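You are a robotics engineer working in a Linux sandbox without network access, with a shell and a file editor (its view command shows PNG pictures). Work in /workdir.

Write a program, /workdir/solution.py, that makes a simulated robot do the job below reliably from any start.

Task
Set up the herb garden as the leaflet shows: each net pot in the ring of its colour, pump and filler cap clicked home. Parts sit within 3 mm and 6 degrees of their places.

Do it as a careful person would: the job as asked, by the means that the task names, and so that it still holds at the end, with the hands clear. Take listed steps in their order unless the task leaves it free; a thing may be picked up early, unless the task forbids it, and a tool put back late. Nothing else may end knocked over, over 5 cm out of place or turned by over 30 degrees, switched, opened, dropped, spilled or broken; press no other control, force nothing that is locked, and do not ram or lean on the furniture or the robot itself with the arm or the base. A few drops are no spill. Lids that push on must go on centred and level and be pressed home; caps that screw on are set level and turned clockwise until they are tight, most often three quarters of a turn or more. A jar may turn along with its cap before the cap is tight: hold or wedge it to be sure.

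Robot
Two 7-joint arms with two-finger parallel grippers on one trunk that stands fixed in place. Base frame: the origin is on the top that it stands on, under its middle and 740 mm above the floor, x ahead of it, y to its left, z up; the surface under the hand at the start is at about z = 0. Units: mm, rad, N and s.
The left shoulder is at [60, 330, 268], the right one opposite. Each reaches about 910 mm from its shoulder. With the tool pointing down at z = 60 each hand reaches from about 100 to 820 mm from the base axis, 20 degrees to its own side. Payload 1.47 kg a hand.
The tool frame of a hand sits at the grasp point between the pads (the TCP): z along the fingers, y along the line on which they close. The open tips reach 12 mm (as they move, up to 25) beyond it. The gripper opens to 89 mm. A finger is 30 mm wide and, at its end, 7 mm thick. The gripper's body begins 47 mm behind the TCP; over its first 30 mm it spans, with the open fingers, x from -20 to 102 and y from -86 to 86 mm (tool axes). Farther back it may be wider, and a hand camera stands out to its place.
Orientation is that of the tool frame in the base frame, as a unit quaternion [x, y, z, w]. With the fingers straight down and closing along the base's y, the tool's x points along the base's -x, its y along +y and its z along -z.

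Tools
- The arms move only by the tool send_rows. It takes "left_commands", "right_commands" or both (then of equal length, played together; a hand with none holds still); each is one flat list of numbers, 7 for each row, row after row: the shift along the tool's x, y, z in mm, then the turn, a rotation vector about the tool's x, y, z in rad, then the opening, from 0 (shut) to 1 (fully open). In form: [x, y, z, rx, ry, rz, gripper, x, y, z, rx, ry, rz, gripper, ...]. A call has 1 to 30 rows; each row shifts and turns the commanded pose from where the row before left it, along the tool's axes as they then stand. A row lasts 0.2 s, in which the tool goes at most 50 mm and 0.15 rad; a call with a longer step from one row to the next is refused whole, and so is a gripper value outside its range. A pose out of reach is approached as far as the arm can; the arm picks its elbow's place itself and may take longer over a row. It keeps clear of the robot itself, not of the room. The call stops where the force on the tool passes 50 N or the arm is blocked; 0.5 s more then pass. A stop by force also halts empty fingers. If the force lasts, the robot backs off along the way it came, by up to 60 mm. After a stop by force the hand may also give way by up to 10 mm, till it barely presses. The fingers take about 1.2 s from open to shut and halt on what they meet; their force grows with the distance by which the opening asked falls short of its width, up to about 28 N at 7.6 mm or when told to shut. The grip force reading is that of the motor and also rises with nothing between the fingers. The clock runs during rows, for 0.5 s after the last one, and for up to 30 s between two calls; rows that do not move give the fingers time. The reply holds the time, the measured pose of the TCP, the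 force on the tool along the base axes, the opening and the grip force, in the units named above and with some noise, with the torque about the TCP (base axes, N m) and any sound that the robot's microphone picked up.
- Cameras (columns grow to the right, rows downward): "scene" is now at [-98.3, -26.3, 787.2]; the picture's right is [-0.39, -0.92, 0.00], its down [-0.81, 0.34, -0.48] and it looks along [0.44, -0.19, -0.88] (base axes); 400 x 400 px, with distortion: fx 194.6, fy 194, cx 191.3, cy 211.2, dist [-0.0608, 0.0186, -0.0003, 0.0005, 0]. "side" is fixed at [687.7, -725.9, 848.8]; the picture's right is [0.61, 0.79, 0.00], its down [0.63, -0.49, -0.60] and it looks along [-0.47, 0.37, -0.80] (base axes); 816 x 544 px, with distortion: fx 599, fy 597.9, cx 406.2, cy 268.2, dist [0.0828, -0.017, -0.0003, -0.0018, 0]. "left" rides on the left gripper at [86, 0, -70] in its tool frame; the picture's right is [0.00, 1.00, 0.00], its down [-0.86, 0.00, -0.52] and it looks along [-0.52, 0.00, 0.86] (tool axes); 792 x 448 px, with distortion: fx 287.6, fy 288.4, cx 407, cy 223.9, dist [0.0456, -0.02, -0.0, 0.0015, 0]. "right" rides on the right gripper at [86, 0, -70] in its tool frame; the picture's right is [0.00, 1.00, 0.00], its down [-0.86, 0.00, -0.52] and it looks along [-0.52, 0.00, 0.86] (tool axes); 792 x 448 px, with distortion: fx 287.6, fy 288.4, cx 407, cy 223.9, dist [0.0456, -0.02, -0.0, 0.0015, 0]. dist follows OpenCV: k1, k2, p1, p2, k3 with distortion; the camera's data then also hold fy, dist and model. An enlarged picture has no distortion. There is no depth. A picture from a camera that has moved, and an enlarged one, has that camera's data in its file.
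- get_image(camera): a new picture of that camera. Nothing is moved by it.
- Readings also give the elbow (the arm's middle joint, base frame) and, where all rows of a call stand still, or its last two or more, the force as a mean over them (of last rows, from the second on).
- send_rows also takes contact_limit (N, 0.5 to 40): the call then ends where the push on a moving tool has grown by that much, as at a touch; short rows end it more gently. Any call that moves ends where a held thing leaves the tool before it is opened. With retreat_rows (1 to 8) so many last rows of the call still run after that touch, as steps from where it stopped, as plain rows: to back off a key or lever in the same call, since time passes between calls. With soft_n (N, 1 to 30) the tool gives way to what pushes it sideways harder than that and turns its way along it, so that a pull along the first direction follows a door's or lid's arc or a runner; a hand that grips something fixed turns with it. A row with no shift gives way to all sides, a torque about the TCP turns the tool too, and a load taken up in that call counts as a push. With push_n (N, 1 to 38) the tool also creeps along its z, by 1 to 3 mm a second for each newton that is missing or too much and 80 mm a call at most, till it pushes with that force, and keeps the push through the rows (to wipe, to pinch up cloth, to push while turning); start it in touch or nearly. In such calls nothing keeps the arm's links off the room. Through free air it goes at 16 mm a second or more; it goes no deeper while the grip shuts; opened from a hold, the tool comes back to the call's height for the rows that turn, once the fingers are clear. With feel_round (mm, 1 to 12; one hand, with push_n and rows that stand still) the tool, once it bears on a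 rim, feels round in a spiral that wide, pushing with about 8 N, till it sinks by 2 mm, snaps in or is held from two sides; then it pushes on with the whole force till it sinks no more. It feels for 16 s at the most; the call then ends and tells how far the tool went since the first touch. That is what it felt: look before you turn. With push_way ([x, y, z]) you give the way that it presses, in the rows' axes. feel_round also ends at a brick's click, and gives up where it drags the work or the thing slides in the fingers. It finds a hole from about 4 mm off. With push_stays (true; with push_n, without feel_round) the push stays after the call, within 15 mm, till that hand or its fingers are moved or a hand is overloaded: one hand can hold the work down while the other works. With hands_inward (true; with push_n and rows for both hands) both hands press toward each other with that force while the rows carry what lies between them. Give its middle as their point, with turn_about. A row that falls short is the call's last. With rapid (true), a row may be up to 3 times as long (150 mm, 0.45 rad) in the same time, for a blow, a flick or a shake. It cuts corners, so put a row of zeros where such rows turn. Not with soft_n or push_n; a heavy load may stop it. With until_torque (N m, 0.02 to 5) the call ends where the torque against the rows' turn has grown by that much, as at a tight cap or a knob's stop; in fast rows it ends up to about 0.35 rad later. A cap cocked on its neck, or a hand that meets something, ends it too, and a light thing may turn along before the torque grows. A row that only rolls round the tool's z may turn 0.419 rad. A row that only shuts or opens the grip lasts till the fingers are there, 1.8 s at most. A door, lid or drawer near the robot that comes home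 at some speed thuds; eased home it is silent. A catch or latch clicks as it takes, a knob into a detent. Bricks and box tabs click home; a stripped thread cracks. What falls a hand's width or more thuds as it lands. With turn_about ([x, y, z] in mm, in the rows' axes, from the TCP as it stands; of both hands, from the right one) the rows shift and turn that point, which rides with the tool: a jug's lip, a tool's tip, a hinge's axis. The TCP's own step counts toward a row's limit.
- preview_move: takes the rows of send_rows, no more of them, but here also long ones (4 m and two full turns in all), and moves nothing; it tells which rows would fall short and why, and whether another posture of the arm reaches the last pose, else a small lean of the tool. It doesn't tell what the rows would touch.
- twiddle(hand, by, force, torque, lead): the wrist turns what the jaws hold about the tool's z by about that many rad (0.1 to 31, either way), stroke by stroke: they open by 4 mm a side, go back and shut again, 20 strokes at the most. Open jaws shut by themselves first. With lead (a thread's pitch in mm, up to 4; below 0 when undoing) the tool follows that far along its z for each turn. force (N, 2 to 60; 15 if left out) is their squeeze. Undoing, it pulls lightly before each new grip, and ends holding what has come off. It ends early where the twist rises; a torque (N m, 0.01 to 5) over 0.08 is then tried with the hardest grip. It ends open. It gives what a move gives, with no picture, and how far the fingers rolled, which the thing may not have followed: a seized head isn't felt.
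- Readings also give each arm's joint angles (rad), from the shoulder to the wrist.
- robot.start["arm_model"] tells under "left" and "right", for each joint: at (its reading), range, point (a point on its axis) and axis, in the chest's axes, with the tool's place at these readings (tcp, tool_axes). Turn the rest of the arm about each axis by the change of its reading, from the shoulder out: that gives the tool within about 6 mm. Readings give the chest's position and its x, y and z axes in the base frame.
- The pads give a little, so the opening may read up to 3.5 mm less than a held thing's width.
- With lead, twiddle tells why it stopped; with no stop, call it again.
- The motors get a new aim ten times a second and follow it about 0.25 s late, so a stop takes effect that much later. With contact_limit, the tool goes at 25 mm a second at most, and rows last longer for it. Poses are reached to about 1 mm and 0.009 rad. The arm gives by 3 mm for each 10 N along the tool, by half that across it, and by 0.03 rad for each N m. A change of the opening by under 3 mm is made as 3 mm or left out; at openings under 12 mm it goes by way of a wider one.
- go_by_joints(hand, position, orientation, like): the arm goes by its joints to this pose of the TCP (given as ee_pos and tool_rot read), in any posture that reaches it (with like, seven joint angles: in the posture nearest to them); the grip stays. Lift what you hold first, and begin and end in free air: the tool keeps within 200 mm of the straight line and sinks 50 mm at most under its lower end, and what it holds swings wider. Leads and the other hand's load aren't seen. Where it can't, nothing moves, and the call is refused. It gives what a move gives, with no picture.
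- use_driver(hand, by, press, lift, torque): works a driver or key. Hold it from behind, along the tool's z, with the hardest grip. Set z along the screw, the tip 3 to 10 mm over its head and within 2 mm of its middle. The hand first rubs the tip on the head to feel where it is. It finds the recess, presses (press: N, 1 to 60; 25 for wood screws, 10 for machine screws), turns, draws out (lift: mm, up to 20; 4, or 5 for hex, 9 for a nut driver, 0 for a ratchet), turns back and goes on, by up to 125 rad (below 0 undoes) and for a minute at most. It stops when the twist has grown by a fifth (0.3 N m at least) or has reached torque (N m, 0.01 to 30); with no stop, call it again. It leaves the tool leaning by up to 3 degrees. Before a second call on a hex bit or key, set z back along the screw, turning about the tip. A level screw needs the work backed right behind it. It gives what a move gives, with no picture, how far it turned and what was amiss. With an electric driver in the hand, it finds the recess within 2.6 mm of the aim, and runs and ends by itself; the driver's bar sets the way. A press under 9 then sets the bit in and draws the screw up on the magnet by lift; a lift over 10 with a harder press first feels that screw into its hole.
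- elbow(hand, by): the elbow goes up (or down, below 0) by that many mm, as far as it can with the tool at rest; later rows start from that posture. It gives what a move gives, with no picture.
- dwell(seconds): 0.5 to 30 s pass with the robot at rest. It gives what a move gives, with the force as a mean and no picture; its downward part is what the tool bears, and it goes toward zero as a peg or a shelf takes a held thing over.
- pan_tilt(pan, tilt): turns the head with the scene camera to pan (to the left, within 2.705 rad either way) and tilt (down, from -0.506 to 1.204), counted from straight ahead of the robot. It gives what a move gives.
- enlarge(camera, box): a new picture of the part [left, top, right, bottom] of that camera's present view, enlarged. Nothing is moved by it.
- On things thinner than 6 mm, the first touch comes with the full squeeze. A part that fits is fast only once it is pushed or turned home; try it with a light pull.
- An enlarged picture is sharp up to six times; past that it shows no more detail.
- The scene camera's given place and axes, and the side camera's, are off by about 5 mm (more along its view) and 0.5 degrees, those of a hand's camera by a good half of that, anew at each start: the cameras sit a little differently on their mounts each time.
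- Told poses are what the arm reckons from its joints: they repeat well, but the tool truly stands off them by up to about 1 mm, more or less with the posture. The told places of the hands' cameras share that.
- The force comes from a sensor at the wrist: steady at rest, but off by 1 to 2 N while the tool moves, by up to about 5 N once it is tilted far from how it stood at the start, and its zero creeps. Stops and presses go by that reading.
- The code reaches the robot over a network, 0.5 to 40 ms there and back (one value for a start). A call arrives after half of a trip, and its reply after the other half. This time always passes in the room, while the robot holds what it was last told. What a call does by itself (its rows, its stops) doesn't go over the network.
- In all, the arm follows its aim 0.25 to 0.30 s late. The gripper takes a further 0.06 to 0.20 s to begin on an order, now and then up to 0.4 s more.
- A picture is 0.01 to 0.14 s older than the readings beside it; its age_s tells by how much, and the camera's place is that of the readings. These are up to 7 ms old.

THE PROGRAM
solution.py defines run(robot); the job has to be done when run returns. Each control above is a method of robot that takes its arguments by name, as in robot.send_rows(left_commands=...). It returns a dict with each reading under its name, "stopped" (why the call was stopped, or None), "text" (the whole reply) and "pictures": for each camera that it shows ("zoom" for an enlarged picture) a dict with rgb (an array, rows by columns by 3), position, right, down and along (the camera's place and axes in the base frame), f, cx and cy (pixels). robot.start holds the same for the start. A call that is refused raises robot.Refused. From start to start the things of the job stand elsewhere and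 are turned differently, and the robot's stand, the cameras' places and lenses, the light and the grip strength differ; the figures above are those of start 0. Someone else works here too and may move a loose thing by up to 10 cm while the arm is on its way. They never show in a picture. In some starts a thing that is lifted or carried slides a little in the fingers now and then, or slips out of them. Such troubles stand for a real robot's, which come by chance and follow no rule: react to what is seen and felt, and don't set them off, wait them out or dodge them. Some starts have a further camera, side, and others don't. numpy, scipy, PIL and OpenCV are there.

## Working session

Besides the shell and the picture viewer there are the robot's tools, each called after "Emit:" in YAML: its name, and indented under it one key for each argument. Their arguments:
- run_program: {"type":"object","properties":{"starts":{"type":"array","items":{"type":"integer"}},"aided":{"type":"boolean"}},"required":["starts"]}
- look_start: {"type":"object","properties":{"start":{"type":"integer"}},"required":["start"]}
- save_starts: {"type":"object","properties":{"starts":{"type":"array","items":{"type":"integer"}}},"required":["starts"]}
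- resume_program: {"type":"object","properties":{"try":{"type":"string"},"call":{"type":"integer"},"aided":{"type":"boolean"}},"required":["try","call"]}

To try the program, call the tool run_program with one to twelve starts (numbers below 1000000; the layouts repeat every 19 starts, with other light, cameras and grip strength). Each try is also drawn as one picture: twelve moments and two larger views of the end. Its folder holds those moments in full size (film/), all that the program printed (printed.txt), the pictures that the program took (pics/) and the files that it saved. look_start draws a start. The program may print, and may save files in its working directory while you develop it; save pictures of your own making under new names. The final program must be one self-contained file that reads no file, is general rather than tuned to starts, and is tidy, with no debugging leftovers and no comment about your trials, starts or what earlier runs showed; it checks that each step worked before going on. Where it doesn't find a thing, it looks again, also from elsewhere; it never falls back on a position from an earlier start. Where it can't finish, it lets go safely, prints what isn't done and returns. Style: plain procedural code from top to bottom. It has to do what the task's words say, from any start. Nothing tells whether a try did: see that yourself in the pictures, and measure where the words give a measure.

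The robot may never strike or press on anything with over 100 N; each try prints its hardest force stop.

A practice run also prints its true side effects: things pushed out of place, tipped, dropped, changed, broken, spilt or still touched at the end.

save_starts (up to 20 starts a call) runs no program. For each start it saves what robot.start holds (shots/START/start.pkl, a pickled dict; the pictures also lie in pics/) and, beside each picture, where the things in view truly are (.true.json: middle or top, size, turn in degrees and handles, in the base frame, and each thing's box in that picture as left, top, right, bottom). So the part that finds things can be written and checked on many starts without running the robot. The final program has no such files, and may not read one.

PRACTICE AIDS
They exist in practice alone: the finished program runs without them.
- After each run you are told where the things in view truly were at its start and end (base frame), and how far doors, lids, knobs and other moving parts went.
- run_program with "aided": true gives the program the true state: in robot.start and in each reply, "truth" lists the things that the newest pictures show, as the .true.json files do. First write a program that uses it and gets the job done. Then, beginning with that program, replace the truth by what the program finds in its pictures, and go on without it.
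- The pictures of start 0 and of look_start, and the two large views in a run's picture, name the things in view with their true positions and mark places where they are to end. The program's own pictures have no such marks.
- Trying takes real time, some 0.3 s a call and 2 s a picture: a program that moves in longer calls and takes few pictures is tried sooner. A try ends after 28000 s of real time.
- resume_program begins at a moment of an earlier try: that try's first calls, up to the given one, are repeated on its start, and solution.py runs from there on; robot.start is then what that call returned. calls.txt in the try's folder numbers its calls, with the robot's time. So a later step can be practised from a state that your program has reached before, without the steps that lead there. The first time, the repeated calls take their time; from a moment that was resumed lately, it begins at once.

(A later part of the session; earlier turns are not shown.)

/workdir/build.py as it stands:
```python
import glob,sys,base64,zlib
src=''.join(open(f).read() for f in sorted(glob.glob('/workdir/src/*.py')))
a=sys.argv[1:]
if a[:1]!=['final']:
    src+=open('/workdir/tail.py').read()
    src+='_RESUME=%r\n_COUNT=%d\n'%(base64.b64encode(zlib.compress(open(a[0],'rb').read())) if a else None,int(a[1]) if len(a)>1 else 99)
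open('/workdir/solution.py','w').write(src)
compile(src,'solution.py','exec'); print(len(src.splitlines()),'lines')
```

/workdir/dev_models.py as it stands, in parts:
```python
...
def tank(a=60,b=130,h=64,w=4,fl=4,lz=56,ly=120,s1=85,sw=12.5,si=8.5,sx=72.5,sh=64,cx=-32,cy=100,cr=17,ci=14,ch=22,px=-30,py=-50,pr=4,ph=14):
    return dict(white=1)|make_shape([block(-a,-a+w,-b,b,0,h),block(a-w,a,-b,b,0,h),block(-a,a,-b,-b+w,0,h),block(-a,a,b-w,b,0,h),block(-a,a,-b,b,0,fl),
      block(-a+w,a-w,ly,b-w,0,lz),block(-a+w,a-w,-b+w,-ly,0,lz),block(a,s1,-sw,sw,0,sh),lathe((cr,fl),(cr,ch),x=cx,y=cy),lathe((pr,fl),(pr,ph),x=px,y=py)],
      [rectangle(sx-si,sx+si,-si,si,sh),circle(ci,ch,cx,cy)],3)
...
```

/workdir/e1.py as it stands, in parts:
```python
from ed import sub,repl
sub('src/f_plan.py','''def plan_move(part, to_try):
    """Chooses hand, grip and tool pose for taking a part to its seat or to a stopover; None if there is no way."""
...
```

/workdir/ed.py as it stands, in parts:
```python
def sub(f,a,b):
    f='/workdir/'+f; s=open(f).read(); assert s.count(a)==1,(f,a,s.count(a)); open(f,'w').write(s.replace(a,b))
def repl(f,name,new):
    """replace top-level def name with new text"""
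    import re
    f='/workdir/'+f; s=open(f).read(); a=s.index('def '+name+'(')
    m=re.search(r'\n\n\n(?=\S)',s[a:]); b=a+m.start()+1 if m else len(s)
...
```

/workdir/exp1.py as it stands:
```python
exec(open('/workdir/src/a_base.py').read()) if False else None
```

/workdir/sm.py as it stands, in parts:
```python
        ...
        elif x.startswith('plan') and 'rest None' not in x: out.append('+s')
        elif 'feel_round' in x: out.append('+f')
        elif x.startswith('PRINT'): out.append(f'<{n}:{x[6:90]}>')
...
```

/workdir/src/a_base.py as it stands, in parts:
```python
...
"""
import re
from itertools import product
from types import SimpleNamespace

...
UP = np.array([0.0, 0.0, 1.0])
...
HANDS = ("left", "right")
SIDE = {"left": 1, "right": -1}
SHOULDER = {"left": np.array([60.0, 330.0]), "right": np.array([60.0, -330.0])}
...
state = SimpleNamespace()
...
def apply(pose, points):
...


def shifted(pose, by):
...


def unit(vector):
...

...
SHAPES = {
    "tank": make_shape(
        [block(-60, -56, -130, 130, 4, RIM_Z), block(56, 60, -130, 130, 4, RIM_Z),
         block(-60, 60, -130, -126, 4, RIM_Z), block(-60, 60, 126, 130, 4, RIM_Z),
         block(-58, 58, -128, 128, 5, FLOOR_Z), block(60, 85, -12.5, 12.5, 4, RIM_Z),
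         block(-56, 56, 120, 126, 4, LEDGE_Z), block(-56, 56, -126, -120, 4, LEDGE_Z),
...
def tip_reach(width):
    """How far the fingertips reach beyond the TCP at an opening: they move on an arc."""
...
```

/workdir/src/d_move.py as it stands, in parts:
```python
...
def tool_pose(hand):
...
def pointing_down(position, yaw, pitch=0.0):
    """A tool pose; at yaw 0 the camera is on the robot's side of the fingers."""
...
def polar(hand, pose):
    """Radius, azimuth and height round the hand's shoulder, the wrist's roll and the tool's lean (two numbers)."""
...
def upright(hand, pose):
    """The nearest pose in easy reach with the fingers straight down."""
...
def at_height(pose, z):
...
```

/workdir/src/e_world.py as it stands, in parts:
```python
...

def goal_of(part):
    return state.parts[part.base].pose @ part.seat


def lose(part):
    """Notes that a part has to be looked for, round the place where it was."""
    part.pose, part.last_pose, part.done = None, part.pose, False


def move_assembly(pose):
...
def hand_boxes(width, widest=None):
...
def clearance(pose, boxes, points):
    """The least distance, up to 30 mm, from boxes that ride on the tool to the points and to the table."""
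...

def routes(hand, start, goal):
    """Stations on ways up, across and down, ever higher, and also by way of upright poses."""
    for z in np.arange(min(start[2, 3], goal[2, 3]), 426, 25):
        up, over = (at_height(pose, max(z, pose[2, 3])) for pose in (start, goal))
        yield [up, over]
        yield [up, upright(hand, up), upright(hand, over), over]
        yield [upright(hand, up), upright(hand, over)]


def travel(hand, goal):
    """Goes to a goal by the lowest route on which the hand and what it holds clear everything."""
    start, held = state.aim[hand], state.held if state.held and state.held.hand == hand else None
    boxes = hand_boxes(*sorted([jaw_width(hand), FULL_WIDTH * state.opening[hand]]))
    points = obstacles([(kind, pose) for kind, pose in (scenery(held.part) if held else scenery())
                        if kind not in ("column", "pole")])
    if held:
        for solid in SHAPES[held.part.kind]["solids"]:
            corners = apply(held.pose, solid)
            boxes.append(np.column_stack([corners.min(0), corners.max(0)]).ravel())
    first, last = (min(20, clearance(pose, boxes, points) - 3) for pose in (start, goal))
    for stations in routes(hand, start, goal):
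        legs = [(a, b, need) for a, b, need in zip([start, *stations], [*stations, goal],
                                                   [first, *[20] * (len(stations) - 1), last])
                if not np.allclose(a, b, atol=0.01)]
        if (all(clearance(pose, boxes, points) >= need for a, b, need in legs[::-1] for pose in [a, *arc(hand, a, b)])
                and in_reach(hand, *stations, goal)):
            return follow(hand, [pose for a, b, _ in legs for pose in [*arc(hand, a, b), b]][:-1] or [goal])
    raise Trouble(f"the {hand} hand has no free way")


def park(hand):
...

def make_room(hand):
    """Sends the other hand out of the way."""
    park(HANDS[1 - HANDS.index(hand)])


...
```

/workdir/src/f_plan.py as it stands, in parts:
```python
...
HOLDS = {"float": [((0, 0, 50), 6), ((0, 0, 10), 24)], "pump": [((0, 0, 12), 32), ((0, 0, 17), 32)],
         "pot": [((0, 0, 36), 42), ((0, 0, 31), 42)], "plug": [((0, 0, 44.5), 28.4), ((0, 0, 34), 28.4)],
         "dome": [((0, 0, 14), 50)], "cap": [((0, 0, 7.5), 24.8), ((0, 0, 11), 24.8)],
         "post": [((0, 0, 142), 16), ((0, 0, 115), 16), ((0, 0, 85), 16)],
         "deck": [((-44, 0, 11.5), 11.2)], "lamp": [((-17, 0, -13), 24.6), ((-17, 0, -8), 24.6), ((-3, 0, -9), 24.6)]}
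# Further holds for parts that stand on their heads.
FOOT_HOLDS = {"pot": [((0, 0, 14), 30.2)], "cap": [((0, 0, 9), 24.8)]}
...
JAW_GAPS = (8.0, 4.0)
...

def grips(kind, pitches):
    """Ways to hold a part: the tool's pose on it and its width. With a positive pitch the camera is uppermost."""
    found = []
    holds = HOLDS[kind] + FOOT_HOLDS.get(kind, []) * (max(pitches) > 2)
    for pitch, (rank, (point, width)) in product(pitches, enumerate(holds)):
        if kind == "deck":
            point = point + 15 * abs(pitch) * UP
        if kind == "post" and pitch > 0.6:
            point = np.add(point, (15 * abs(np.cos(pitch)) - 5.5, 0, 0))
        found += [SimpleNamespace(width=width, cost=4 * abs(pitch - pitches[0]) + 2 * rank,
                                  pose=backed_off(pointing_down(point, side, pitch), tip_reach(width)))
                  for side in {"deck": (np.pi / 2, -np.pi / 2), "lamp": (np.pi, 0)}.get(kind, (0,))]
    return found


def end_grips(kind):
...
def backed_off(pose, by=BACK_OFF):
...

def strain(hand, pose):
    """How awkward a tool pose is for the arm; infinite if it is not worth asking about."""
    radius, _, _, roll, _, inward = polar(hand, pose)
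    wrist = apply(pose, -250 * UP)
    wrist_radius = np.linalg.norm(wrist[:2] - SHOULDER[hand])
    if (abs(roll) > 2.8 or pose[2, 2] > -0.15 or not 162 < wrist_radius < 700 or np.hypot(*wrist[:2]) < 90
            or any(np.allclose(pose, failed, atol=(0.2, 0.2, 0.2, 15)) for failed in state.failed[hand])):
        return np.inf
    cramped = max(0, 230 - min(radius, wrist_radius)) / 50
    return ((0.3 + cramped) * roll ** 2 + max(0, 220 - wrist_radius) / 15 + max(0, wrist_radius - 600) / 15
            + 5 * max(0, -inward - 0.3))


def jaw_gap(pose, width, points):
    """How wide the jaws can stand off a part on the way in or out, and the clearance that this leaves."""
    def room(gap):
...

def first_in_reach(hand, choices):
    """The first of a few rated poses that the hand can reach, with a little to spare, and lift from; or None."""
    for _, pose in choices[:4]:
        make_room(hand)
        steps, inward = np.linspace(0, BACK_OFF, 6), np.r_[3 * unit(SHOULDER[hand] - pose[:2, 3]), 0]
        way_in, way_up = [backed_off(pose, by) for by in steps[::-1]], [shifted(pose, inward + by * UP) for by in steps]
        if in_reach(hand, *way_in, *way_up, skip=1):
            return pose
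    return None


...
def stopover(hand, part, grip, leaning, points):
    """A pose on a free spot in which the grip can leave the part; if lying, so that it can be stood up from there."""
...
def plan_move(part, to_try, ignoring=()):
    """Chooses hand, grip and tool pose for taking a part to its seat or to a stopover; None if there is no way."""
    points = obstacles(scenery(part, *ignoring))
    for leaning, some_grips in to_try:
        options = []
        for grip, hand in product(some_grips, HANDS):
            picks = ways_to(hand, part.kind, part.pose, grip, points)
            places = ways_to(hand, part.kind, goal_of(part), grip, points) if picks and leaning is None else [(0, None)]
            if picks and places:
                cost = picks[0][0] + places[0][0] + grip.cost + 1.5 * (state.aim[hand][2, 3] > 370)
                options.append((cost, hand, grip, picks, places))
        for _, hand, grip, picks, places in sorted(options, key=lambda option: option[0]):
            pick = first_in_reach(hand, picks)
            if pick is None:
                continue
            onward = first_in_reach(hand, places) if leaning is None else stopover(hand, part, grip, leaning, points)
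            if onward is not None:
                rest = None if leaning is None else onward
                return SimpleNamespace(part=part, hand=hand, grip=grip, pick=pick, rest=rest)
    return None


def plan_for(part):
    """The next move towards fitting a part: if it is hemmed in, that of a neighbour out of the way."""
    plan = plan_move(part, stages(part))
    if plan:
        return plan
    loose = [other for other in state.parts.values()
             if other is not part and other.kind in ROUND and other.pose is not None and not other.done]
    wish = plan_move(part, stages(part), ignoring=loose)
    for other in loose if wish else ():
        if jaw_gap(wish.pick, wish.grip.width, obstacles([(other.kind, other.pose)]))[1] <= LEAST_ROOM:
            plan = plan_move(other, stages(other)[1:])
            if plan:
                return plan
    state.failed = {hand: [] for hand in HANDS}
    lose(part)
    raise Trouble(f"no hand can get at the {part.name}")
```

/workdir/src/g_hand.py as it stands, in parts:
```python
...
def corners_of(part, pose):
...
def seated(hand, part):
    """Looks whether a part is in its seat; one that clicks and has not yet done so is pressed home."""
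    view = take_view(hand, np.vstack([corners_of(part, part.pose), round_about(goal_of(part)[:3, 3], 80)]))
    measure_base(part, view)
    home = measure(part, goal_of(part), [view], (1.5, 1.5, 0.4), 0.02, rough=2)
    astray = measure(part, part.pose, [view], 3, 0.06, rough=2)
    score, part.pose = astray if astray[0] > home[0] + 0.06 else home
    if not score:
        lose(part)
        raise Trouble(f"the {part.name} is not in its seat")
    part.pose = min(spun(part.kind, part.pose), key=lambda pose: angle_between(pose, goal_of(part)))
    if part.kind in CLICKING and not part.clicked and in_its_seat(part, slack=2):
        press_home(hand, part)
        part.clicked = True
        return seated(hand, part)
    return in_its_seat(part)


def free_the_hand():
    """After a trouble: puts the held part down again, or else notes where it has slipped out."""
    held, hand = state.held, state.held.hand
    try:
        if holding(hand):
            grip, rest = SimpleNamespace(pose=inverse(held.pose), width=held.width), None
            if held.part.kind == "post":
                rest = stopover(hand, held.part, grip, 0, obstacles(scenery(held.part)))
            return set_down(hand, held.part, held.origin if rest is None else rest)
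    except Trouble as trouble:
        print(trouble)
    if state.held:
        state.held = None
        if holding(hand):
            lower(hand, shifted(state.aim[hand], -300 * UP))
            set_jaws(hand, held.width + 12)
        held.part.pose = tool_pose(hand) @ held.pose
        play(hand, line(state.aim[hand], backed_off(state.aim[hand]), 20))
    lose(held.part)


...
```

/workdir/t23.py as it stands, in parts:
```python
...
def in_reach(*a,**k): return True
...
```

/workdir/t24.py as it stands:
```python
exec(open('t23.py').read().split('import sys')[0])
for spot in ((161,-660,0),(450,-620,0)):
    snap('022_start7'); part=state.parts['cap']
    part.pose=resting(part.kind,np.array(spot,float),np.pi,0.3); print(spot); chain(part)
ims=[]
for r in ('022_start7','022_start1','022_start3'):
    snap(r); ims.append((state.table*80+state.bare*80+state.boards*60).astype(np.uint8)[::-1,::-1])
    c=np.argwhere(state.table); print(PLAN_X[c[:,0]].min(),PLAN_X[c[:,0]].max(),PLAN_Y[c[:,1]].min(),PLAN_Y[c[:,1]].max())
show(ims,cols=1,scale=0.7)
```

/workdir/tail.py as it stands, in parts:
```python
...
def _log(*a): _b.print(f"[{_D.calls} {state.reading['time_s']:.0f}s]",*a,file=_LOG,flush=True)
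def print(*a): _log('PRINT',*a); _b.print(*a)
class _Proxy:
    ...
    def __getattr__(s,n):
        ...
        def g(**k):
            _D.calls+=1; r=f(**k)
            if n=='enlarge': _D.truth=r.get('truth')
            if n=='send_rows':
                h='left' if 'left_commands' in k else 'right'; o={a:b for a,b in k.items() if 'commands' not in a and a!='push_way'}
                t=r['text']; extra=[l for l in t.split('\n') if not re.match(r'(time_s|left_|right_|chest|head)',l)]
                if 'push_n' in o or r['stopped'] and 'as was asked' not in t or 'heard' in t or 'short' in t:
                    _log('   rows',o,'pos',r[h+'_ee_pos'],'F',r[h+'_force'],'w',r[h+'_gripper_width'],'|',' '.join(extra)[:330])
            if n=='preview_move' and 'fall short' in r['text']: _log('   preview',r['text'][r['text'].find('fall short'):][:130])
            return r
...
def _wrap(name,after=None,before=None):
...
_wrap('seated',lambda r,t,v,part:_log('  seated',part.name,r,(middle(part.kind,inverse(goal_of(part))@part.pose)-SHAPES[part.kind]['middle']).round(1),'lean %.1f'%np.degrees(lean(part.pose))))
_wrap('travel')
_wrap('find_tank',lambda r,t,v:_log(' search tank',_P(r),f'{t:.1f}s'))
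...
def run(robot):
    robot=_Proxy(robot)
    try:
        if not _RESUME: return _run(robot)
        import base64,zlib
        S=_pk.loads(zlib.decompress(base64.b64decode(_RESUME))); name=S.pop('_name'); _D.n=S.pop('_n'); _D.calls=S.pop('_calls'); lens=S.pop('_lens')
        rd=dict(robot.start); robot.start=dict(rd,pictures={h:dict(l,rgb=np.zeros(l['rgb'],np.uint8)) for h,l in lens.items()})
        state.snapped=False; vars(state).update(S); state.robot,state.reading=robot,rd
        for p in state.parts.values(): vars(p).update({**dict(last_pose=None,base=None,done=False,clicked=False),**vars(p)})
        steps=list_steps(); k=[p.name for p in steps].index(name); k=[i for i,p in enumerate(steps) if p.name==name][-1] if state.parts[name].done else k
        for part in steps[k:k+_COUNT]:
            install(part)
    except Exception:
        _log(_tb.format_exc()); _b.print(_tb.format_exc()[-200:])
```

```bash
cd /workdir && python - <<'E'
from ed import sub,repl
sub('src/g_hand.py','''    score, part.pose = astray if astray[0] > home[0] + 0.06 else home
''','''    sunk = corners_of(part, goal_of(part))[:, 2].min() - corners_of(part, astray[1])[:, 2].min()
    score, part.pose = astray if astray[0] > home[0] + 0.06 and sunk < 2 else home
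''')
repl('src/f_plan.py','grips','''
def grips(kind, pitches):
    """Ways to hold a part: the tool's pose on it and its width. With a positive pitch the camera is uppermost."""
    found, holds = [], HOLDS[kind] + FOOT_HOLDS.get(kind, []) * (max(pitches) > 2)
    sides = {"deck": (np.pi / 2, -np.pi / 2), "lamp": (np.pi, 0)}.get(kind, (0,))
    for pitch, (rank, (point, width)), side in product(pitches, enumerate(holds), sides):
        if kind == "deck":
            point = point + 15 * abs(pitch) * UP
        if kind == "post" and pitch > 0.6:
            point = np.add(point, (15 * abs(np.cos(pitch)) - 5.5, 0, 0))
        pose = backed_off(pointing_down(point, side, pitch), tip_reach(width))
        if clearance(shifted(pose, 500 * UP), hand_boxes(width + 2 * JAW_GAPS[1]), SHAPES[kind]["skin"] + 500 * UP) > 2:
            found.append(SimpleNamespace(pose=pose, width=width, cost=4 * abs(pitch - pitches[0]) + 2 * rank))
    return found
''')
sub('src/f_plan.py','[((-17, 0, -13), 24.6), ((-17, 0, -8), 24.6), ((-3, 0, -9), 24.6)]','[((-16, 0, -13), 24.6), ((-16, 0, -8), 24.6), ((-6, 0, -9), 24.6)]')
repl('src/f_plan.py','strain','''
def strain(hand, pose):
    """How awkward a tool pose is for the arm; infinite if it is not worth asking about."""
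    radius, _, _, roll, _, inward = polar(hand, pose)
    wrist = apply(pose, -250 * UP)
    wrist_radius = np.linalg.norm(wrist[:2] - SHOULDER[hand])
    intrusion = max(0, 260 - np.linalg.norm(pose[:2, 3] - SHOULDER[OTHER[hand]]))
    if (abs(roll) > 2.8 or pose[2, 2] > -0.15 or not 162 < wrist_radius < 700 or np.hypot(*wrist[:2]) < 90
            or intrusion and pose[0, 3] < 170
            or any(np.allclose(pose, failed, atol=(0.2, 0.2, 0.2, 15)) for failed in state.failed[hand])):
        return np.inf
    cramped = max(0, 230 - min(radius, wrist_radius)) / 50
    return ((0.3 + cramped) * roll ** 2 + max(0, 220 - wrist_radius, wrist_radius - 600) / 15
            + 5 * max(0, -inward - 0.3) + intrusion / 25)
''')
sub('src/a_base.py','''SIDE = {''','''OTHER = {"left": "right", "right": "left"}
SIDE = {''')
sub('src/e_world.py','park(HANDS[1 - HANDS.index(hand)])','park(OTHER[hand])')
sub('src/f_plan.py','''def first_in_reach(hand, choices):
    """The first of a few rated poses that the hand can reach, with a little to spare, and lift from; or None."""''','''def first_in_reach(hand, choices, spare=1):
    """The first of a few rated poses that the hand can reach, with some way to spare, and lift from; or None."""''')
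sub('src/f_plan.py','np.r_[3 * unit(SHOULDER','np.r_[spare * unit(SHOULDER')
sub('src/f_plan.py','''        for _, hand, grip, picks, places in sorted(options, key=lambda option: option[0]):
            pick = first_in_reach(hand, picks)
            if pick is None:
                continue
            onward = first_in_reach(hand, places) if leaning is None else stopover(hand, part, grip, leaning, points)
            if onward is not None:
                rest = None if leaning is None else onward
                return SimpleNamespace(part=part, hand=hand, grip=grip, pick=pick, rest=rest)
''','''        for spare, (_, hand, grip, picks, places) in product((12, 4), sorted(options, key=lambda option: option[0])):
            plan = SimpleNamespace(part=part, hand=hand, grip=grip, pick=first_in_reach(hand, picks, spare), rest=None)
            if plan.pick is not None and leaning is not None:
                plan.rest = stopover(hand, part, grip, leaning, points)
                if plan.rest is not None:
                    return plan
            elif plan.pick is not None and first_in_reach(hand, places, spare) is not None:
                return plan
''')
repl('src/e_world.py','routes','''
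def routes(hand, start, goal):
    """Stations on ways up, across and down, ever higher, also by way of upright poses or back the way it came."""
    for back in ([], state.way_back[hand]):
        start = back[-1] if back else start
        for z in np.arange(min(start[2, 3], goal[2, 3]), 426, 25):
            up, over = (at_height(pose, max(z, pose[2, 3])) for pose in (start, goal))
            yield [*back, up, over]
            yield [*back, up, upright(hand, up), upright(hand, over), over]
            yield [*back, upright(hand, up), upright(hand, over)]
''')
sub('src/e_world.py','''                and in_reach(hand, *stations, goal)):
''','''                and in_reach(hand, *stations, goal)):
            if np.linalg.norm(goal[:2, 3] - start[:2, 3]) > 100:
                state.way_back[hand] = stations[::-1]
''')
sub('src/e_world.py','''def make_room(hand):''','''def untwist(hand):
    """Gives an arm its plain posture back once it has wound itself up about the upper arm."""
    if abs(state.reading[hand + "_joint angles"][2]) > 1.2:
        park(hand)
        _, azimuth, _, roll, *_ = polar(hand, tool_pose(hand))
        like = np.multiply(state.reading[hand + "_joint angles"], (0, 1, 0, 1, 0, 1, 0))
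        like[0], like[6] = -SIDE[hand] * azimuth, SIDE[hand] * roll
        with suppress(state.robot.Refused):
            state.reading = state.robot.go_by_joints(hand=hand, position=state.reading[hand + "_ee_pos"],
                                                     orientation=state.reading[hand + "_tool_rot"], like=like.tolist())
            state.aim[hand] = tool_pose(hand)


def make_room(hand):''')
sub('src/a_base.py','import re\n','import re\nfrom contextlib import suppress\n')
sub('src/g_hand.py','''                free_the_hand()
            if tank.pose is None:
''','''                free_the_hand()
            for hand in HANDS:
                untwist(hand)
            if tank.pose is None:
''')
sub('src/g_hand.py','''    state.failed = {hand: [] for hand in HANDS}
    state.mount''','''    state.failed = {hand: [] for hand in HANDS}
    state.way_back = {hand: [] for hand in HANDS}
    state.mount''')
repl('src/e_world.py','goal_of','''
def goal_of(part):
    """Where a part is to end. Plugs and domes have play, which makes up for half of the deck's own in the tank."""
    base = state.parts[part.base]
    goal = base.pose @ part.seat
    if part.kind in ("plug", "dome") and base.done:
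        goal[:2, 3] = (goal + goal_of(base) @ part.seat)[:2, 3] / 2
    return goal
''')
sub('tail.py',"_wrap('travel')","""_wrap('travel',lambda r,t,h,g:abs(state.reading[h+'_joint angles'][2])>0.8 and _log('   joints',h,polar(h,g).round(1).tolist()[:4],state.reading[h+'_joint angles']))""")
sub('tail.py',"            if n=='preview_move'","            if n=='go_by_joints': _log('   UNTWIST',k['hand'],r[k['hand']+'_joint angles'],r['text'][-100:].replace('\\n',' ') if r['stopped'] else '')\n            if n=='preview_move'")
sub('tail.py',"state.snapped=False; vars","state.snapped=False; state.way_back={h:[] for h in HANDS}; vars")
sub('sm.py',"        elif 'feel_round' in x: out.append('+f')","        elif 'UNTWIST' in x: out.append('+U')")
E
python - <<'E'
exec(open('/workdir/dims.py').read())
for kind in HOLDS:
    allp={'lamp':(0,.25,-.25,.45,-.45),'deck':(0,.25,-.25,.45,-.45),'post':(0,.25,-.25,.45,-.45,.95,1.1,1.25,1.57,1.3,1.85)}.get(kind,(0,-.3,.3,-.5,-.65,.5,.65,.8,.95,1.1,1.25,1.35,1.4,-1.4,1.7,-1.7,2,-2,2.4,-2.4,2.65,-2.65))
    print(kind,[(p,len(grips(kind,(p,)))) for p in allp])
E
```

```text
float [(0, 2), (-0.3, 2), (0.3, 2), (-0.5, 2), (-0.65, 2), (0.5, 2), (0.65, 2), (0.8, 2), (0.95, 2), (1.1, 2), (1.25, 2), (1.35, 2), (1.4, 2), (-1.4, 2), (1.7, 2), (-1.7, 2), (2, 1), (-2, 1), (2.4, 1), (-2.4, 1), (2.65, 1), (-2.65, 1)]
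pump [(0, 2), (-0.3, 2), (0.3, 2), (-0.5, 2), (-0.65, 2), (0.5, 2), (0.65, 2), (0.8, 2), (0.95, 2), (1.1, 2), (1.25, 2), (1.35, 2), (1.4, 2), (-1.4, 2), (1.7, 2), (-1.7, 2), (2, 2), (-2, 2), (2.4, 2), (-2.4, 2), (2.65, 2), (-2.65, 2)]
pot [(0, 2), (-0.3, 2), (0.3, 2), (-0.5, 2), (-0.65, 2), (0.5, 2), (0.65, 2), (0.8, 2), (0.95, 2), (1.1, 2), (1.25, 2), (1.35, 2), (1.4, 2), (-1.4, 2), (1.7, 2), (-1.7, 2), (2, 2), (-2, 2), (2.4, 3), (-2.4, 2), (2.65, 3), (-2.65, 2)]
plug [(0, 2), (-0.3, 2), (0.3, 2), (-0.5, 2), (-0.65, 2), (0.5, 2), (0.65, 2), (0.8, 2), (0.95, 2), (1.1, 2), (1.25, 2), (1.35, 2), (1.4, 2), (-1.4, 2), (1.7, 2), (-1.7, 2), (2, 2), (-2, 2), (2.4, 2), (-2.4, 2), (2.65, 2), (-2.65, 2)]
dome [(0, 1), (-0.3, 1), (0.3, 1), (-0.5, 1), (-0.65, 1), (0.5, 1), (0.65, 1), (0.8, 1), (0.95, 1), (1.1, 1), (1.25, 1), (1.35, 1), (1.4, 1), (-1.4, 1), (1.7, 1), (-1.7, 1), (2, 1), (-2, 1), (2.4, 1), (-2.4, 1), (2.65, 1), (-2.65, 1)]
cap [(0, 2), (-0.3, 2), (0.3, 2), (-0.5, 2), (-0.65, 2), (0.5, 2), (0.65, 2), (0.8, 2), (0.95, 2), (1.1, 2), (1.25, 2), (1.35, 2), (1.4, 2), (-1.4, 2), (1.7, 2), (-1.7, 2), (2, 2), (-2, 2), (2.4, 3), (-2.4, 2), (2.65, 3), (-2.65, 2)]
post [(0, 2), (0.25, 2), (-0.25, 2), (0.45, 2), (-0.45, 2), (0.95, 3), (1.1, 3), (1.25, 3), (1.57, 3), (1.3, 3), (1.85, 3)]
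deck [(0, 2), (0.25, 2), (-0.25, 2), (0.45, 2), (-0.45, 2)]
lamp [(0, 6), (0.25, 4), (-0.25, 4), (0.45, 4), (-0.45, 4)]
```

```bash
cd /workdir && python build.py && python t24.py | head -4
```

```text
1802 lines
(161, -660, 0)
     cap right [356.58  -1.27  31.92   0.    -0.     0.49] pitch 2.65 24.8 [ 176.2 -648.2   12.4] yaw -114.7 lean 90.0 1.9
     cap right [321.4   -1.17  32.18   2.31  -0.46  -0.42] pitch 0.95 24.8 [ 180. -640.    0.] yaw -150.0 lean 0.0 5.9
     cap right [332.42  -1.2   35.29  -0.11   0.     0.  ] pitch 0.0 24.8 False 1.1
```

Emit:
run_program:
  starts: [10,8,12,13,14,15,16,17,18]
  aided: true

```text
start 10: the program ran to its end; ended at 1049 s after 836 calls; force stops 0; side effects: none; picture: runs/024_start10/film.png
truly, at the start (base frame, mm): red level float middle [322.0, -67.0, 43.0], turned 170.0 degrees; planting deck middle [198.0, 514.0, 32.0], turned -97.0 degrees; green net pot middle [89.0, -183.0, 22.0], turned 69.0 degrees; seed plug middle [345.0, -26.0, 35.0], turned -90.0 degrees; clear dome middle [270.0, -26.0, 26.0], turned -90.0 degrees; purple net pot middle [180.0, -46.0, 30.0], turned 90.0 degrees; seed plug middle [429.0, -163.0, 35.0], turned -65.0 degrees; clear dome middle [270.0, -102.0, 26.0], turned -90.0 degrees; yellow net pot middle [190.0, -254.0, 30.0], turned -90.0 degrees; seed plug middle [327.0, -154.0, 35.0], turned 69.0 degrees; clear dome middle [270.0, -178.0, 26.0], turned -90.0 degrees; orange net pot middle [135.0, 52.0, 22.0], turned -68.0 degrees; seed plug middle [417.0, -273.0, 35.0], turned -48.0 degrees; clear dome middle [291.0, -282.0, 26.0], turned 78.0 degrees; lamp post middle [379.0, 389.0, 93.0], turned -97.0 degrees; grow lamp middle [407.0, 552.0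, 28.0], turned -108.0 degrees
truly, at the end (base frame, mm): red level float middle [226.0, 271.0, 43.0], turned -82.0 degrees; planting deck middle [258.0, 170.0, 68.0], turned -90.0 degrees; green net pot middle [277.0, 253.0, 49.0], turned 13.0 degrees; seed plug middle [277.0, 86.0, 57.0], turned -57.0 degrees; clear dome middle [277.0, 140.0, 79.0], turned -83.0 degrees; purple net pot middle [277.0, 197.0, 49.0], turned 104.0 degrees; seed plug middle [277.0, 196.0, 57.0], turned -43.0 degrees; clear dome middle [277.0, 197.0, 79.0], turned -98.0 degrees; yellow net pot middle [277.0, 141.0, 49.0], turned -51.0 degrees; seed plug middle [278.0, 253.0, 57.0], turned 102.0 degrees; clear dome middle [277.0, 253.0, 79.0], turned -78.0 degrees; orange net pot middle [277.0, 86.0, 49.0], turned -59.0 degrees; seed plug middle [277.0, 142.0, 57.0], turned 4.0 degrees; clear dome middle [277.0, 87.0, 79.0], turned 138.0 degrees; lamp post middle [329.0, 170.0, 105.0], turned -90.0 degrees; grow lamp middle [295.0, 170.0, 184.0], turned -90.0 degrees
the left hand did not arrive (out of reach)
the pump has slipped out
the yellow pot has slipped out
the fingers did not close on the yellow pot
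the yellow pot is not where it was
the lamp is not where it was
The herb garden is set up.

start 8: the program ran to its end; ended at 746 s after 604 calls; force stops 0; side effects: none; picture: runs/024_start8/film.png
truly, at the start (base frame, mm): red level float middle [494.0, -480.0, 43.0], turned -74.0 degrees; planting deck middle [240.0, 155.0, 32.0], turned -99.0 degrees; green net pot middle [240.0, -546.0, 30.0], turned -21.0 degrees; seed plug middle [404.0, -409.0, 35.0], turned -176.0 degrees; clear dome middle [320.0, -376.0, 26.0], turned -90.0 degrees; purple net pot middle [240.0, -376.0, 30.0], turned -90.0 degrees; seed plug middle [395.0, -452.0, 35.0], turned -90.0 degrees; clear dome middle [320.0, -452.0, 26.0], turned -90.0 degrees; yellow net pot middle [80.0, -601.0, 22.0], turned -151.0 degrees; seed plug middle [395.0, -528.0, 35.0], turned -90.0 degrees; clear dome middle [320.0, -528.0, 26.0], turned -90.0 degrees; orange net pot middle [152.0, -458.0, 22.0], turned 63.0 degrees; seed plug middle [496.0, -613.0, 35.0], turned 166.0 degrees; clear dome middle [322.0, -614.0, 26.0], turned 96.0 degrees; lamp post middle [417.0, 26.0, 93.0], turned -99.0 degrees; grow lamp middle [502.0, 200.0, 14.0], turned -125.0 degrees
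truly, at the end (base frame, mm): red level float middle [275.0, -81.0, 43.0], turned -52.0 degrees; planting deck middle [308.0, -181.0, 68.0], turned -90.0 degrees; green net pot middle [327.0, -96.0, 49.0], turned 15.0 degrees; seed plug middle [327.0, -96.0, 57.0], turned -38.0 degrees; clear dome middle [327.0, -97.0, 79.0], turned 13.0 degrees; purple net pot middle [327.0, -152.0, 49.0], turned 21.0 degrees; seed plug middle [328.0, -152.0, 57.0], turned -31.0 degrees; clear dome middle [327.0, -208.0, 79.0], turned -16.0 degrees; yellow net pot middle [327.0, -209.0, 49.0], turned 19.0 degrees; seed plug middle [328.0, -265.0, 57.0], turned -49.0 degrees; clear dome middle [327.0, -152.0, 79.0], turned 14.0 degrees; orange net pot middle [327.0, -264.0, 49.0], turned -152.0 degrees; seed plug middle [328.0, -209.0, 57.0], turned -145.0 degrees; clear dome middle [327.0, -264.0, 79.0], turned -147.0 degrees; lamp post middle [379.0, -181.0, 105.0], turned -180.0 degrees; grow lamp middle [345.0, -182.0, 184.0], turned -90.0 degrees
the lamp cannot be put in from this grip
The herb garden is set up.

start 12: the program ran to its end; ended at 706 s after 546 calls; force stops 0; side effects: none; picture: runs/024_start12/film.png
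truly, at the start (base frame, mm): red level float middle [481.0, -464.0, 43.0], turned 44.0 degrees; planting deck middle [262.0, 143.0, 32.0], turned -95.0 degrees; green net pot middle [240.0, -528.0, 30.0], turned -90.0 degrees; seed plug middle [425.0, -438.0, 35.0], turned 84.0 degrees; clear dome middle [310.0, -361.0, 26.0], turned 29.0 degrees; purple net pot middle [205.0, -299.0, 22.0], turned 173.0 degrees; seed plug middle [471.0, -568.0, 35.0], turned 94.0 degrees; clear dome middle [320.0, -452.0, 26.0], turned -90.0 degrees; yellow net pot middle [103.0, -597.0, 22.0], turned -146.0 degrees; seed plug middle [393.0, -563.0, 35.0], turned -105.0 degrees; clear dome middle [320.0, -528.0, 26.0], turned -90.0 degrees; orange net pot middle [123.0, -404.0, 22.0], turned -29.0 degrees; seed plug middle [465.0, -673.0, 13.0], turned 12.0 degrees; clear dome middle [320.0, -604.0, 26.0], turned -90.0 degrees; lamp post middle [447.0, 25.0, 93.0], turned -95.0 degrees; grow lamp middle [447.0, 220.0, 27.0], turned -80.0 degrees
truly, at the end (base frame, mm): red level float middle [274.0, -80.0, 43.0], turned 64.0 degrees; planting deck middle [307.0, -180.0, 68.0], turned -90.0 degrees; green net pot middle [325.0, -96.0, 49.0], turned -54.0 degrees; seed plug middle [325.0, -264.0, 57.0], turned 131.0 degrees; clear dome middle [325.0, -264.0, 79.0], turned 168.0 degrees; purple net pot middle [325.0, -152.0, 49.0], turned 117.0 degrees; seed plug middle [325.0, -153.0, 57.0], turned 148.0 degrees; clear dome middle [325.0, -152.0, 79.0], turned 11.0 degrees; yellow net pot middle [325.0, -208.0, 49.0], turned -12.0 degrees; seed plug middle [325.0, -208.0, 57.0], turned -31.0 degrees; clear dome middle [325.0, -208.0, 79.0], turned 19.0 degrees; orange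 net pot middle [326.0, -265.0, 49.0], turned 103.0 degrees; seed plug middle [326.0, -96.0, 57.0], turned -112.0 degrees; clear dome middle [325.0, -96.0, 79.0], turned 2.0 degrees; lamp post middle [378.0, -180.0, 105.0], turned 180.0 degrees; grow lamp middle [345.0, -180.0, 184.0], turned -90.0 degrees
The herb garden is set up.

start 13: the program ran to its end; ended at 779 s after 645 calls; force stops 0; side effects: none; picture: runs/024_start13/film.png
truly, at the start (base frame, mm): red level float middle [465.0, -452.0, 43.0], turned -90.0 degrees; planting deck middle [234.0, 123.0, 32.0], turned -95.0 degrees; green net pot middle [240.0, -528.0, 30.0], turned -90.0 degrees; seed plug middle [414.0, -406.0, 35.0], turned 167.0 degrees; clear dome middle [320.0, -376.0, 26.0], turned -90.0 degrees; purple net pot middle [255.0, -347.0, 30.0], turned -165.0 degrees; seed plug middle [372.0, -351.0, 35.0], turned -178.0 degrees; clear dome middle [320.0, -452.0, 26.0], turned -90.0 degrees; yellow net pot middle [71.0, -596.0, 22.0], turned 150.0 degrees; seed plug middle [428.0, -519.0, 35.0], turned 150.0 degrees; clear dome middle [320.0, -528.0, 26.0], turned -90.0 degrees; orange net pot middle [152.0, -447.0, 22.0], turned -24.0 degrees; seed plug middle [296.0, -620.0, 35.0], turned -176.0 degrees; clear dome middle [473.0, -601.0, 26.0], turned 65.0 degrees; lamp post middle [420.0, 7.0, 93.0], turned -95.0 degrees; grow lamp middle [372.0, 111.0, 28.0], turned -95.0 degrees
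truly, at the end (base frame, mm): red level float middle [275.0, -78.0, 43.0], turned -72.0 degrees; planting deck middle [306.0, -178.0, 68.0], turned -90.0 degrees; green net pot middle [325.0, -94.0, 49.0], turned -17.0 degrees; seed plug middle [324.0, -205.0, 57.0], turned -165.0 degrees; clear dome middle [324.0, -150.0, 79.0], turned 26.0 degrees; purple net pot middle [324.0, -150.0, 49.0], turned -137.0 degrees; seed plug middle [325.0, -149.0, 57.0], turned -118.0 degrees; clear dome middle [324.0, -94.0, 79.0], turned 6.0 degrees; yellow net pot middle [324.0, -206.0, 49.0], turned -68.0 degrees; seed plug middle [324.0, -261.0, 57.0], turned -171.0 degrees; clear dome middle [322.0, -262.0, 79.0], turned 7.0 degrees; orange net pot middle [324.0, -262.0, 49.0], turned 90.0 degrees; seed plug middle [325.0, -94.0, 57.0], turned -79.0 degrees; clear dome middle [324.0, -206.0, 79.0], turned 156.0 degrees; lamp post middle [377.0, -179.0, 105.0], turned 179.0 degrees; grow lamp middle [344.0, -178.0, 184.0], turned -91.0 degrees
The herb garden is set up.

start 14: the program ran to its end; ended at 922 s after 761 calls; force stops 0; side effects: none; picture: runs/024_start14/film.png
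truly, at the start (base frame, mm): red level float middle [467.0, -67.0, 43.0], turned -92.0 degrees; planting deck middle [240.0, 438.0, 32.0], turned -99.0 degrees; green net pot middle [240.0, -228.0, 30.0], turned -90.0 degrees; seed plug middle [395.0, -76.0, 35.0], turned -90.0 degrees; clear dome middle [320.0, -76.0, 26.0], turned -90.0 degrees; purple net pot middle [240.0, -76.0, 30.0], turned -90.0 degrees; seed plug middle [395.0, -152.0, 35.0], turned -90.0 degrees; clear dome middle [320.0, -152.0, 26.0], turned -90.0 degrees; yellow net pot middle [168.0, -253.0, 17.0], turned 93.0 degrees; seed plug middle [395.0, -228.0, 35.0], turned -90.0 degrees; clear dome middle [320.0, -228.0, 26.0], turned -90.0 degrees; orange net pot middle [180.0, -125.0, 22.0], turned 7.0 degrees; seed plug middle [491.0, -331.0, 35.0], turned 72.0 degrees; clear dome middle [336.0, -332.0, 26.0], turned -133.0 degrees; lamp post middle [418.0, 309.0, 93.0], turned -99.0 degrees; grow lamp middle [377.0, 417.0, 28.0], turned -99.0 degrees
truly, at the end (base frame, mm): red level float middle [275.0, 221.0, 43.0], turned -51.0 degrees; planting deck middle [308.0, 121.0, 68.0], turned -90.0 degrees; green net pot middle [326.0, 206.0, 49.0], turned -56.0 degrees; seed plug middle [327.0, 39.0, 57.0], turned -61.0 degrees; clear dome middle [326.0, 95.0, 79.0], turned -92.0 degrees; purple net pot middle [326.0, 150.0, 49.0], turned -103.0 degrees; seed plug middle [326.0, 206.0, 57.0], turned -50.0 degrees; clear dome middle [326.0, 207.0, 79.0], turned -69.0 degrees; yellow net pot middle [326.0, 94.0, 49.0], turned 126.0 degrees; seed plug middle [326.0, 151.0, 57.0], turned -51.0 degrees; clear dome middle [326.0, 151.0, 79.0], turned -53.0 degrees; orange net pot middle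 [326.0, 38.0, 49.0], turned 42.0 degrees; seed plug middle [326.0, 95.0, 57.0], turned 116.0 degrees; clear dome middle [327.0, 39.0, 79.0], turned -76.0 degrees; lamp post middle [379.0, 121.0, 105.0], turned -90.0 degrees; grow lamp middle [346.0, 121.0, 184.0], turned -90.0 degrees
the cap does not go in
The herb garden is set up.

start 15: the program ran to its end; ended at 816 s after 622 calls; force stops 0; side effects: none; picture: runs/024_start15/film.png
truly, at the start (base frame, mm): red level float middle [465.0, -322.0, 43.0], turned 54.0 degrees; planting deck middle [259.0, 220.0, 32.0], turned -92.0 degrees; green net pot middle [243.0, -448.0, 30.0], turned 58.0 degrees; seed plug middle [395.0, -276.0, 35.0], turned -90.0 degrees; clear dome middle [320.0, -276.0, 26.0], turned -90.0 degrees; purple net pot middle [253.0, -303.0, 30.0], turned -72.0 degrees; seed plug middle [423.0, -393.0, 35.0], turned -165.0 degrees; clear dome middle [320.0, -352.0, 26.0], turned -90.0 degrees; yellow net pot middle [132.0, -499.0, 22.0], turned 108.0 degrees; seed plug middle [476.0, -391.0, 35.0], turned 86.0 degrees; clear dome middle [320.0, -428.0, 26.0], turned -90.0 degrees; orange net pot middle [170.0, -234.0, 22.0], turned 173.0 degrees; seed plug middle [483.0, -568.0, 13.0], turned 169.0 degrees; clear dome middle [351.0, -517.0, 26.0], turned -172.0 degrees; lamp post middle [450.0, 112.0, 93.0], turned -92.0 degrees; grow lamp middle [468.0, 271.0, 26.0], turned -40.0 degrees
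truly, at the end (base frame, mm): red level float middle [274.0, 21.0, 43.0], turned 78.0 degrees; planting deck middle [305.0, -79.0, 68.0], turned -90.0 degrees; green net pot middle [324.0, 6.0, 49.0], turned 109.0 degrees; seed plug middle [324.0, -106.0, 57.0], turned -65.0 degrees; clear dome middle [324.0, 6.0, 79.0], turned -93.0 degrees; purple net pot middle [324.0, -50.0, 49.0], turned -1.0 degrees; seed plug middle [324.0, -50.0, 57.0], turned -120.0 degrees; clear dome middle [323.0, -106.0, 79.0], turned -28.0 degrees; yellow net pot middle [323.0, -106.0, 49.0], turned -94.0 degrees; seed plug middle [324.0, 5.0, 57.0], turned 126.0 degrees; clear dome middle [324.0, -51.0, 79.0], turned 22.0 degrees; orange net pot middle [323.0, -162.0, 49.0], turned -160.0 degrees; seed plug middle [323.0, -162.0, 57.0], turned -36.0 degrees; clear dome middle [322.0, -163.0, 79.0], turned -81.0 degrees; lamp post middle [378.0, -80.0, 105.0], turned 180.0 degrees; grow lamp middle [345.0, -79.0, 184.0], turned -90.0 degrees
the lamp has slipped out
The herb garden is set up.

start 16: the program ran to its end; ended at 984 s after 754 calls; force stops 0; side effects: none; picture: runs/024_start16/film.png
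truly, at the start (base frame, mm): red level float middle [438.0, -130.0, 43.0], turned 16.0 degrees; planting deck middle [212.0, 426.0, 32.0], turned -86.0 degrees; green net pot middle [69.0, -225.0, 22.0], turned 61.0 degrees; seed plug middle [335.0, -100.0, 35.0], turned 174.0 degrees; clear dome middle [270.0, -76.0, 26.0], turned -90.0 degrees; purple net pot middle [116.0, -53.0, 17.0], turned 95.0 degrees; seed plug middle [345.0, -152.0, 35.0], turned -90.0 degrees; clear dome middle [270.0, -152.0, 26.0], turned -90.0 degrees; yellow net pot middle [190.0, -304.0, 30.0], turned -90.0 degrees; seed plug middle [405.0, -273.0, 35.0], turned -105.0 degrees; clear dome middle [270.0, -228.0, 26.0], turned -90.0 degrees; orange net pot middle [206.0, -188.0, 30.0], turned 157.0 degrees; seed plug middle [345.0, -304.0, 35.0], turned -90.0 degrees; clear dome middle [276.0, -334.0, 26.0], turned -98.0 degrees; lamp post middle [414.0, 340.0, 93.0], turned -86.0 degrees; grow lamp middle [350.0, 435.0, 28.0], turned -86.0 degrees
truly, at the end (base frame, mm): red level float middle [224.0, 219.0, 43.0], turned 72.0 degrees; planting deck middle [256.0, 119.0, 68.0], turned -90.0 degrees; green net pot middle [274.0, 203.0, 49.0], turned 19.0 degrees; seed plug middle [274.0, 146.0, 57.0], turned 166.0 degrees; clear dome middle [274.0, 146.0, 79.0], turned -87.0 degrees; purple net pot middle [273.0, 147.0, 49.0], turned 117.0 degrees; seed plug middle [274.0, 34.0, 57.0], turned -42.0 degrees; clear dome middle [275.0, 202.0, 79.0], turned -52.0 degrees; yellow net pot middle [274.0, 91.0, 49.0], turned -175.0 degrees; seed plug middle [274.0, 91.0, 57.0], turned -54.0 degrees; clear dome middle [274.0, 35.0, 79.0], turned -34.0 degrees; orange net pot middle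 [274.0, 35.0, 49.0], turned 88.0 degrees; seed plug middle [275.0, 203.0, 57.0], turned -27.0 degrees; clear dome middle [274.0, 91.0, 79.0], turned -26.0 degrees; lamp post middle [328.0, 120.0, 105.0], turned -90.0 degrees; grow lamp middle [294.0, 119.0, 184.0], turned -90.0 degrees
the green pot has slipped out
the fingers did not close on the yellow pot
the yellow pot is not where it was
the lamp has slipped out
The herb garden is set up.

start 17: the program ran to its end; ended at 1061 s after 848 calls; force stops 0; side effects: none; picture: runs/024_start17/film.png
truly, at the start (base frame, mm): red level float middle [303.0, -41.0, 43.0], turned 89.0 degrees; planting deck middle [221.0, 475.0, 32.0], turned -90.0 degrees; green net pot middle [119.0, -167.0, 22.0], turned -12.0 degrees; seed plug middle [345.0, -26.0, 35.0], turned -90.0 degrees; clear dome middle [280.0, -100.0, 26.0], turned -16.0 degrees; purple net pot middle [150.0, 243.0, 22.0], turned -102.0 degrees; seed plug middle [371.0, -94.0, 35.0], turned 163.0 degrees; clear dome middle [438.0, -205.0, 26.0], turned 0.0 degrees; yellow net pot middle [163.0, -244.0, 30.0], turned 38.0 degrees; seed plug middle [361.0, -149.0, 35.0], turned 19.0 degrees; clear dome middle [280.0, -189.0, 26.0], turned -1.0 degrees; orange net pot middle [123.0, -84.0, 17.0], turned -118.0 degrees; seed plug middle [404.0, -276.0, 35.0], turned 19.0 degrees; clear dome middle [270.0, -254.0, 26.0], turned -90.0 degrees; lamp post middle [417.0, 376.0, 93.0], turned -90.0 degrees; grow lamp middle [414.0, 503.0, 27.0], turned -141.0 degrees
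truly, at the end (base frame, mm): red level float middle [225.0, 269.0, 43.0], turned 167.0 degrees; planting deck middle [258.0, 167.0, 68.0], turned -90.0 degrees; green net pot middle [276.0, 251.0, 49.0], turned -46.0 degrees; seed plug middle [276.0, 138.0, 57.0], turned -82.0 degrees; clear dome middle [276.0, 139.0, 79.0], turned 19.0 degrees; purple net pot middle [276.0, 195.0, 49.0], turned -147.0 degrees; seed plug middle [276.0, 194.0, 57.0], turned -176.0 degrees; clear dome middle [277.0, 84.0, 79.0], turned 23.0 degrees; yellow net pot middle [277.0, 139.0, 49.0], turned 74.0 degrees; seed plug middle [276.0, 250.0, 57.0], turned 80.0 degrees; clear dome middle [277.0, 195.0, 79.0], turned 42.0 degrees; orange net pot middle [277.0, 84.0, 49.0], turned -154.0 degrees; seed plug middle [278.0, 84.0, 57.0], turned 56.0 degrees; clear dome middle [276.0, 251.0, 79.0], turned -74.0 degrees; lamp post middle [328.0, 168.0, 105.0], turned -90.0 degrees; grow lamp middle [295.0, 167.0, 184.0], turned -90.0 degrees
the pump does not go in
the pump does not go in
The herb garden is set up.

start 18: the program ran to its end; ended at 792 s after 623 calls; force stops 0; side effects: none; picture: runs/024_start18/film.png
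truly, at the start (base frame, mm): red level float middle [489.0, -194.0, 43.0], turned -117.0 degrees; planting deck middle [238.0, 420.0, 32.0], turned -105.0 degrees; green net pot middle [227.0, -279.0, 30.0], turned 81.0 degrees; seed plug middle [395.0, -126.0, 35.0], turned -90.0 degrees; clear dome middle [320.0, -126.0, 26.0], turned -90.0 degrees; purple net pot middle [240.0, -126.0, 30.0], turned -90.0 degrees; seed plug middle [406.0, -225.0, 35.0], turned 132.0 degrees; clear dome middle [320.0, -202.0, 26.0], turned -90.0 degrees; yellow net pot middle [213.0, -353.0, 30.0], turned -107.0 degrees; seed plug middle [395.0, -278.0, 35.0], turned -90.0 degrees; clear dome middle [320.0, -278.0, 26.0], turned -90.0 degrees; orange net pot middle [172.0, -182.0, 22.0], turned -72.0 degrees; seed plug middle [302.0, -341.0, 35.0], turned -116.0 degrees; clear dome middle [451.0, -358.0, 26.0], turned -10.0 degrees; lamp post middle [400.0, 272.0, 93.0], turned -105.0 degrees; grow lamp middle [395.0, 462.0, 28.0], turned -90.0 degrees
truly, at the end (base frame, mm): red level float middle [275.0, 168.0, 43.0], turned -114.0 degrees; planting deck middle [308.0, 69.0, 68.0], turned -90.0 degrees; green net pot middle [327.0, 153.0, 49.0], turned 92.0 degrees; seed plug middle [328.0, 41.0, 57.0], turned -57.0 degrees; clear dome middle [327.0, 153.0, 79.0], turned -78.0 degrees; purple net pot middle [327.0, 97.0, 49.0], turned -37.0 degrees; seed plug middle [327.0, 97.0, 57.0], turned 130.0 degrees; clear dome middle [327.0, 42.0, 79.0], turned -48.0 degrees; yellow net pot middle [328.0, 41.0, 49.0], turned -17.0 degrees; seed plug middle [328.0, -14.0, 57.0], turned -54.0 degrees; clear dome middle [327.0, 97.0, 79.0], turned -67.0 degrees; orange net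 pot middle [328.0, -14.0, 49.0], turned -39.0 degrees; seed plug middle [328.0, 154.0, 57.0], turned -43.0 degrees; clear dome middle [328.0, -15.0, 79.0], turned 59.0 degrees; lamp post middle [379.0, 69.0, 105.0], turned -90.0 degrees; grow lamp middle [346.0, 68.0, 184.0], turned -90.0 degrees
The herb garden is set up.
```

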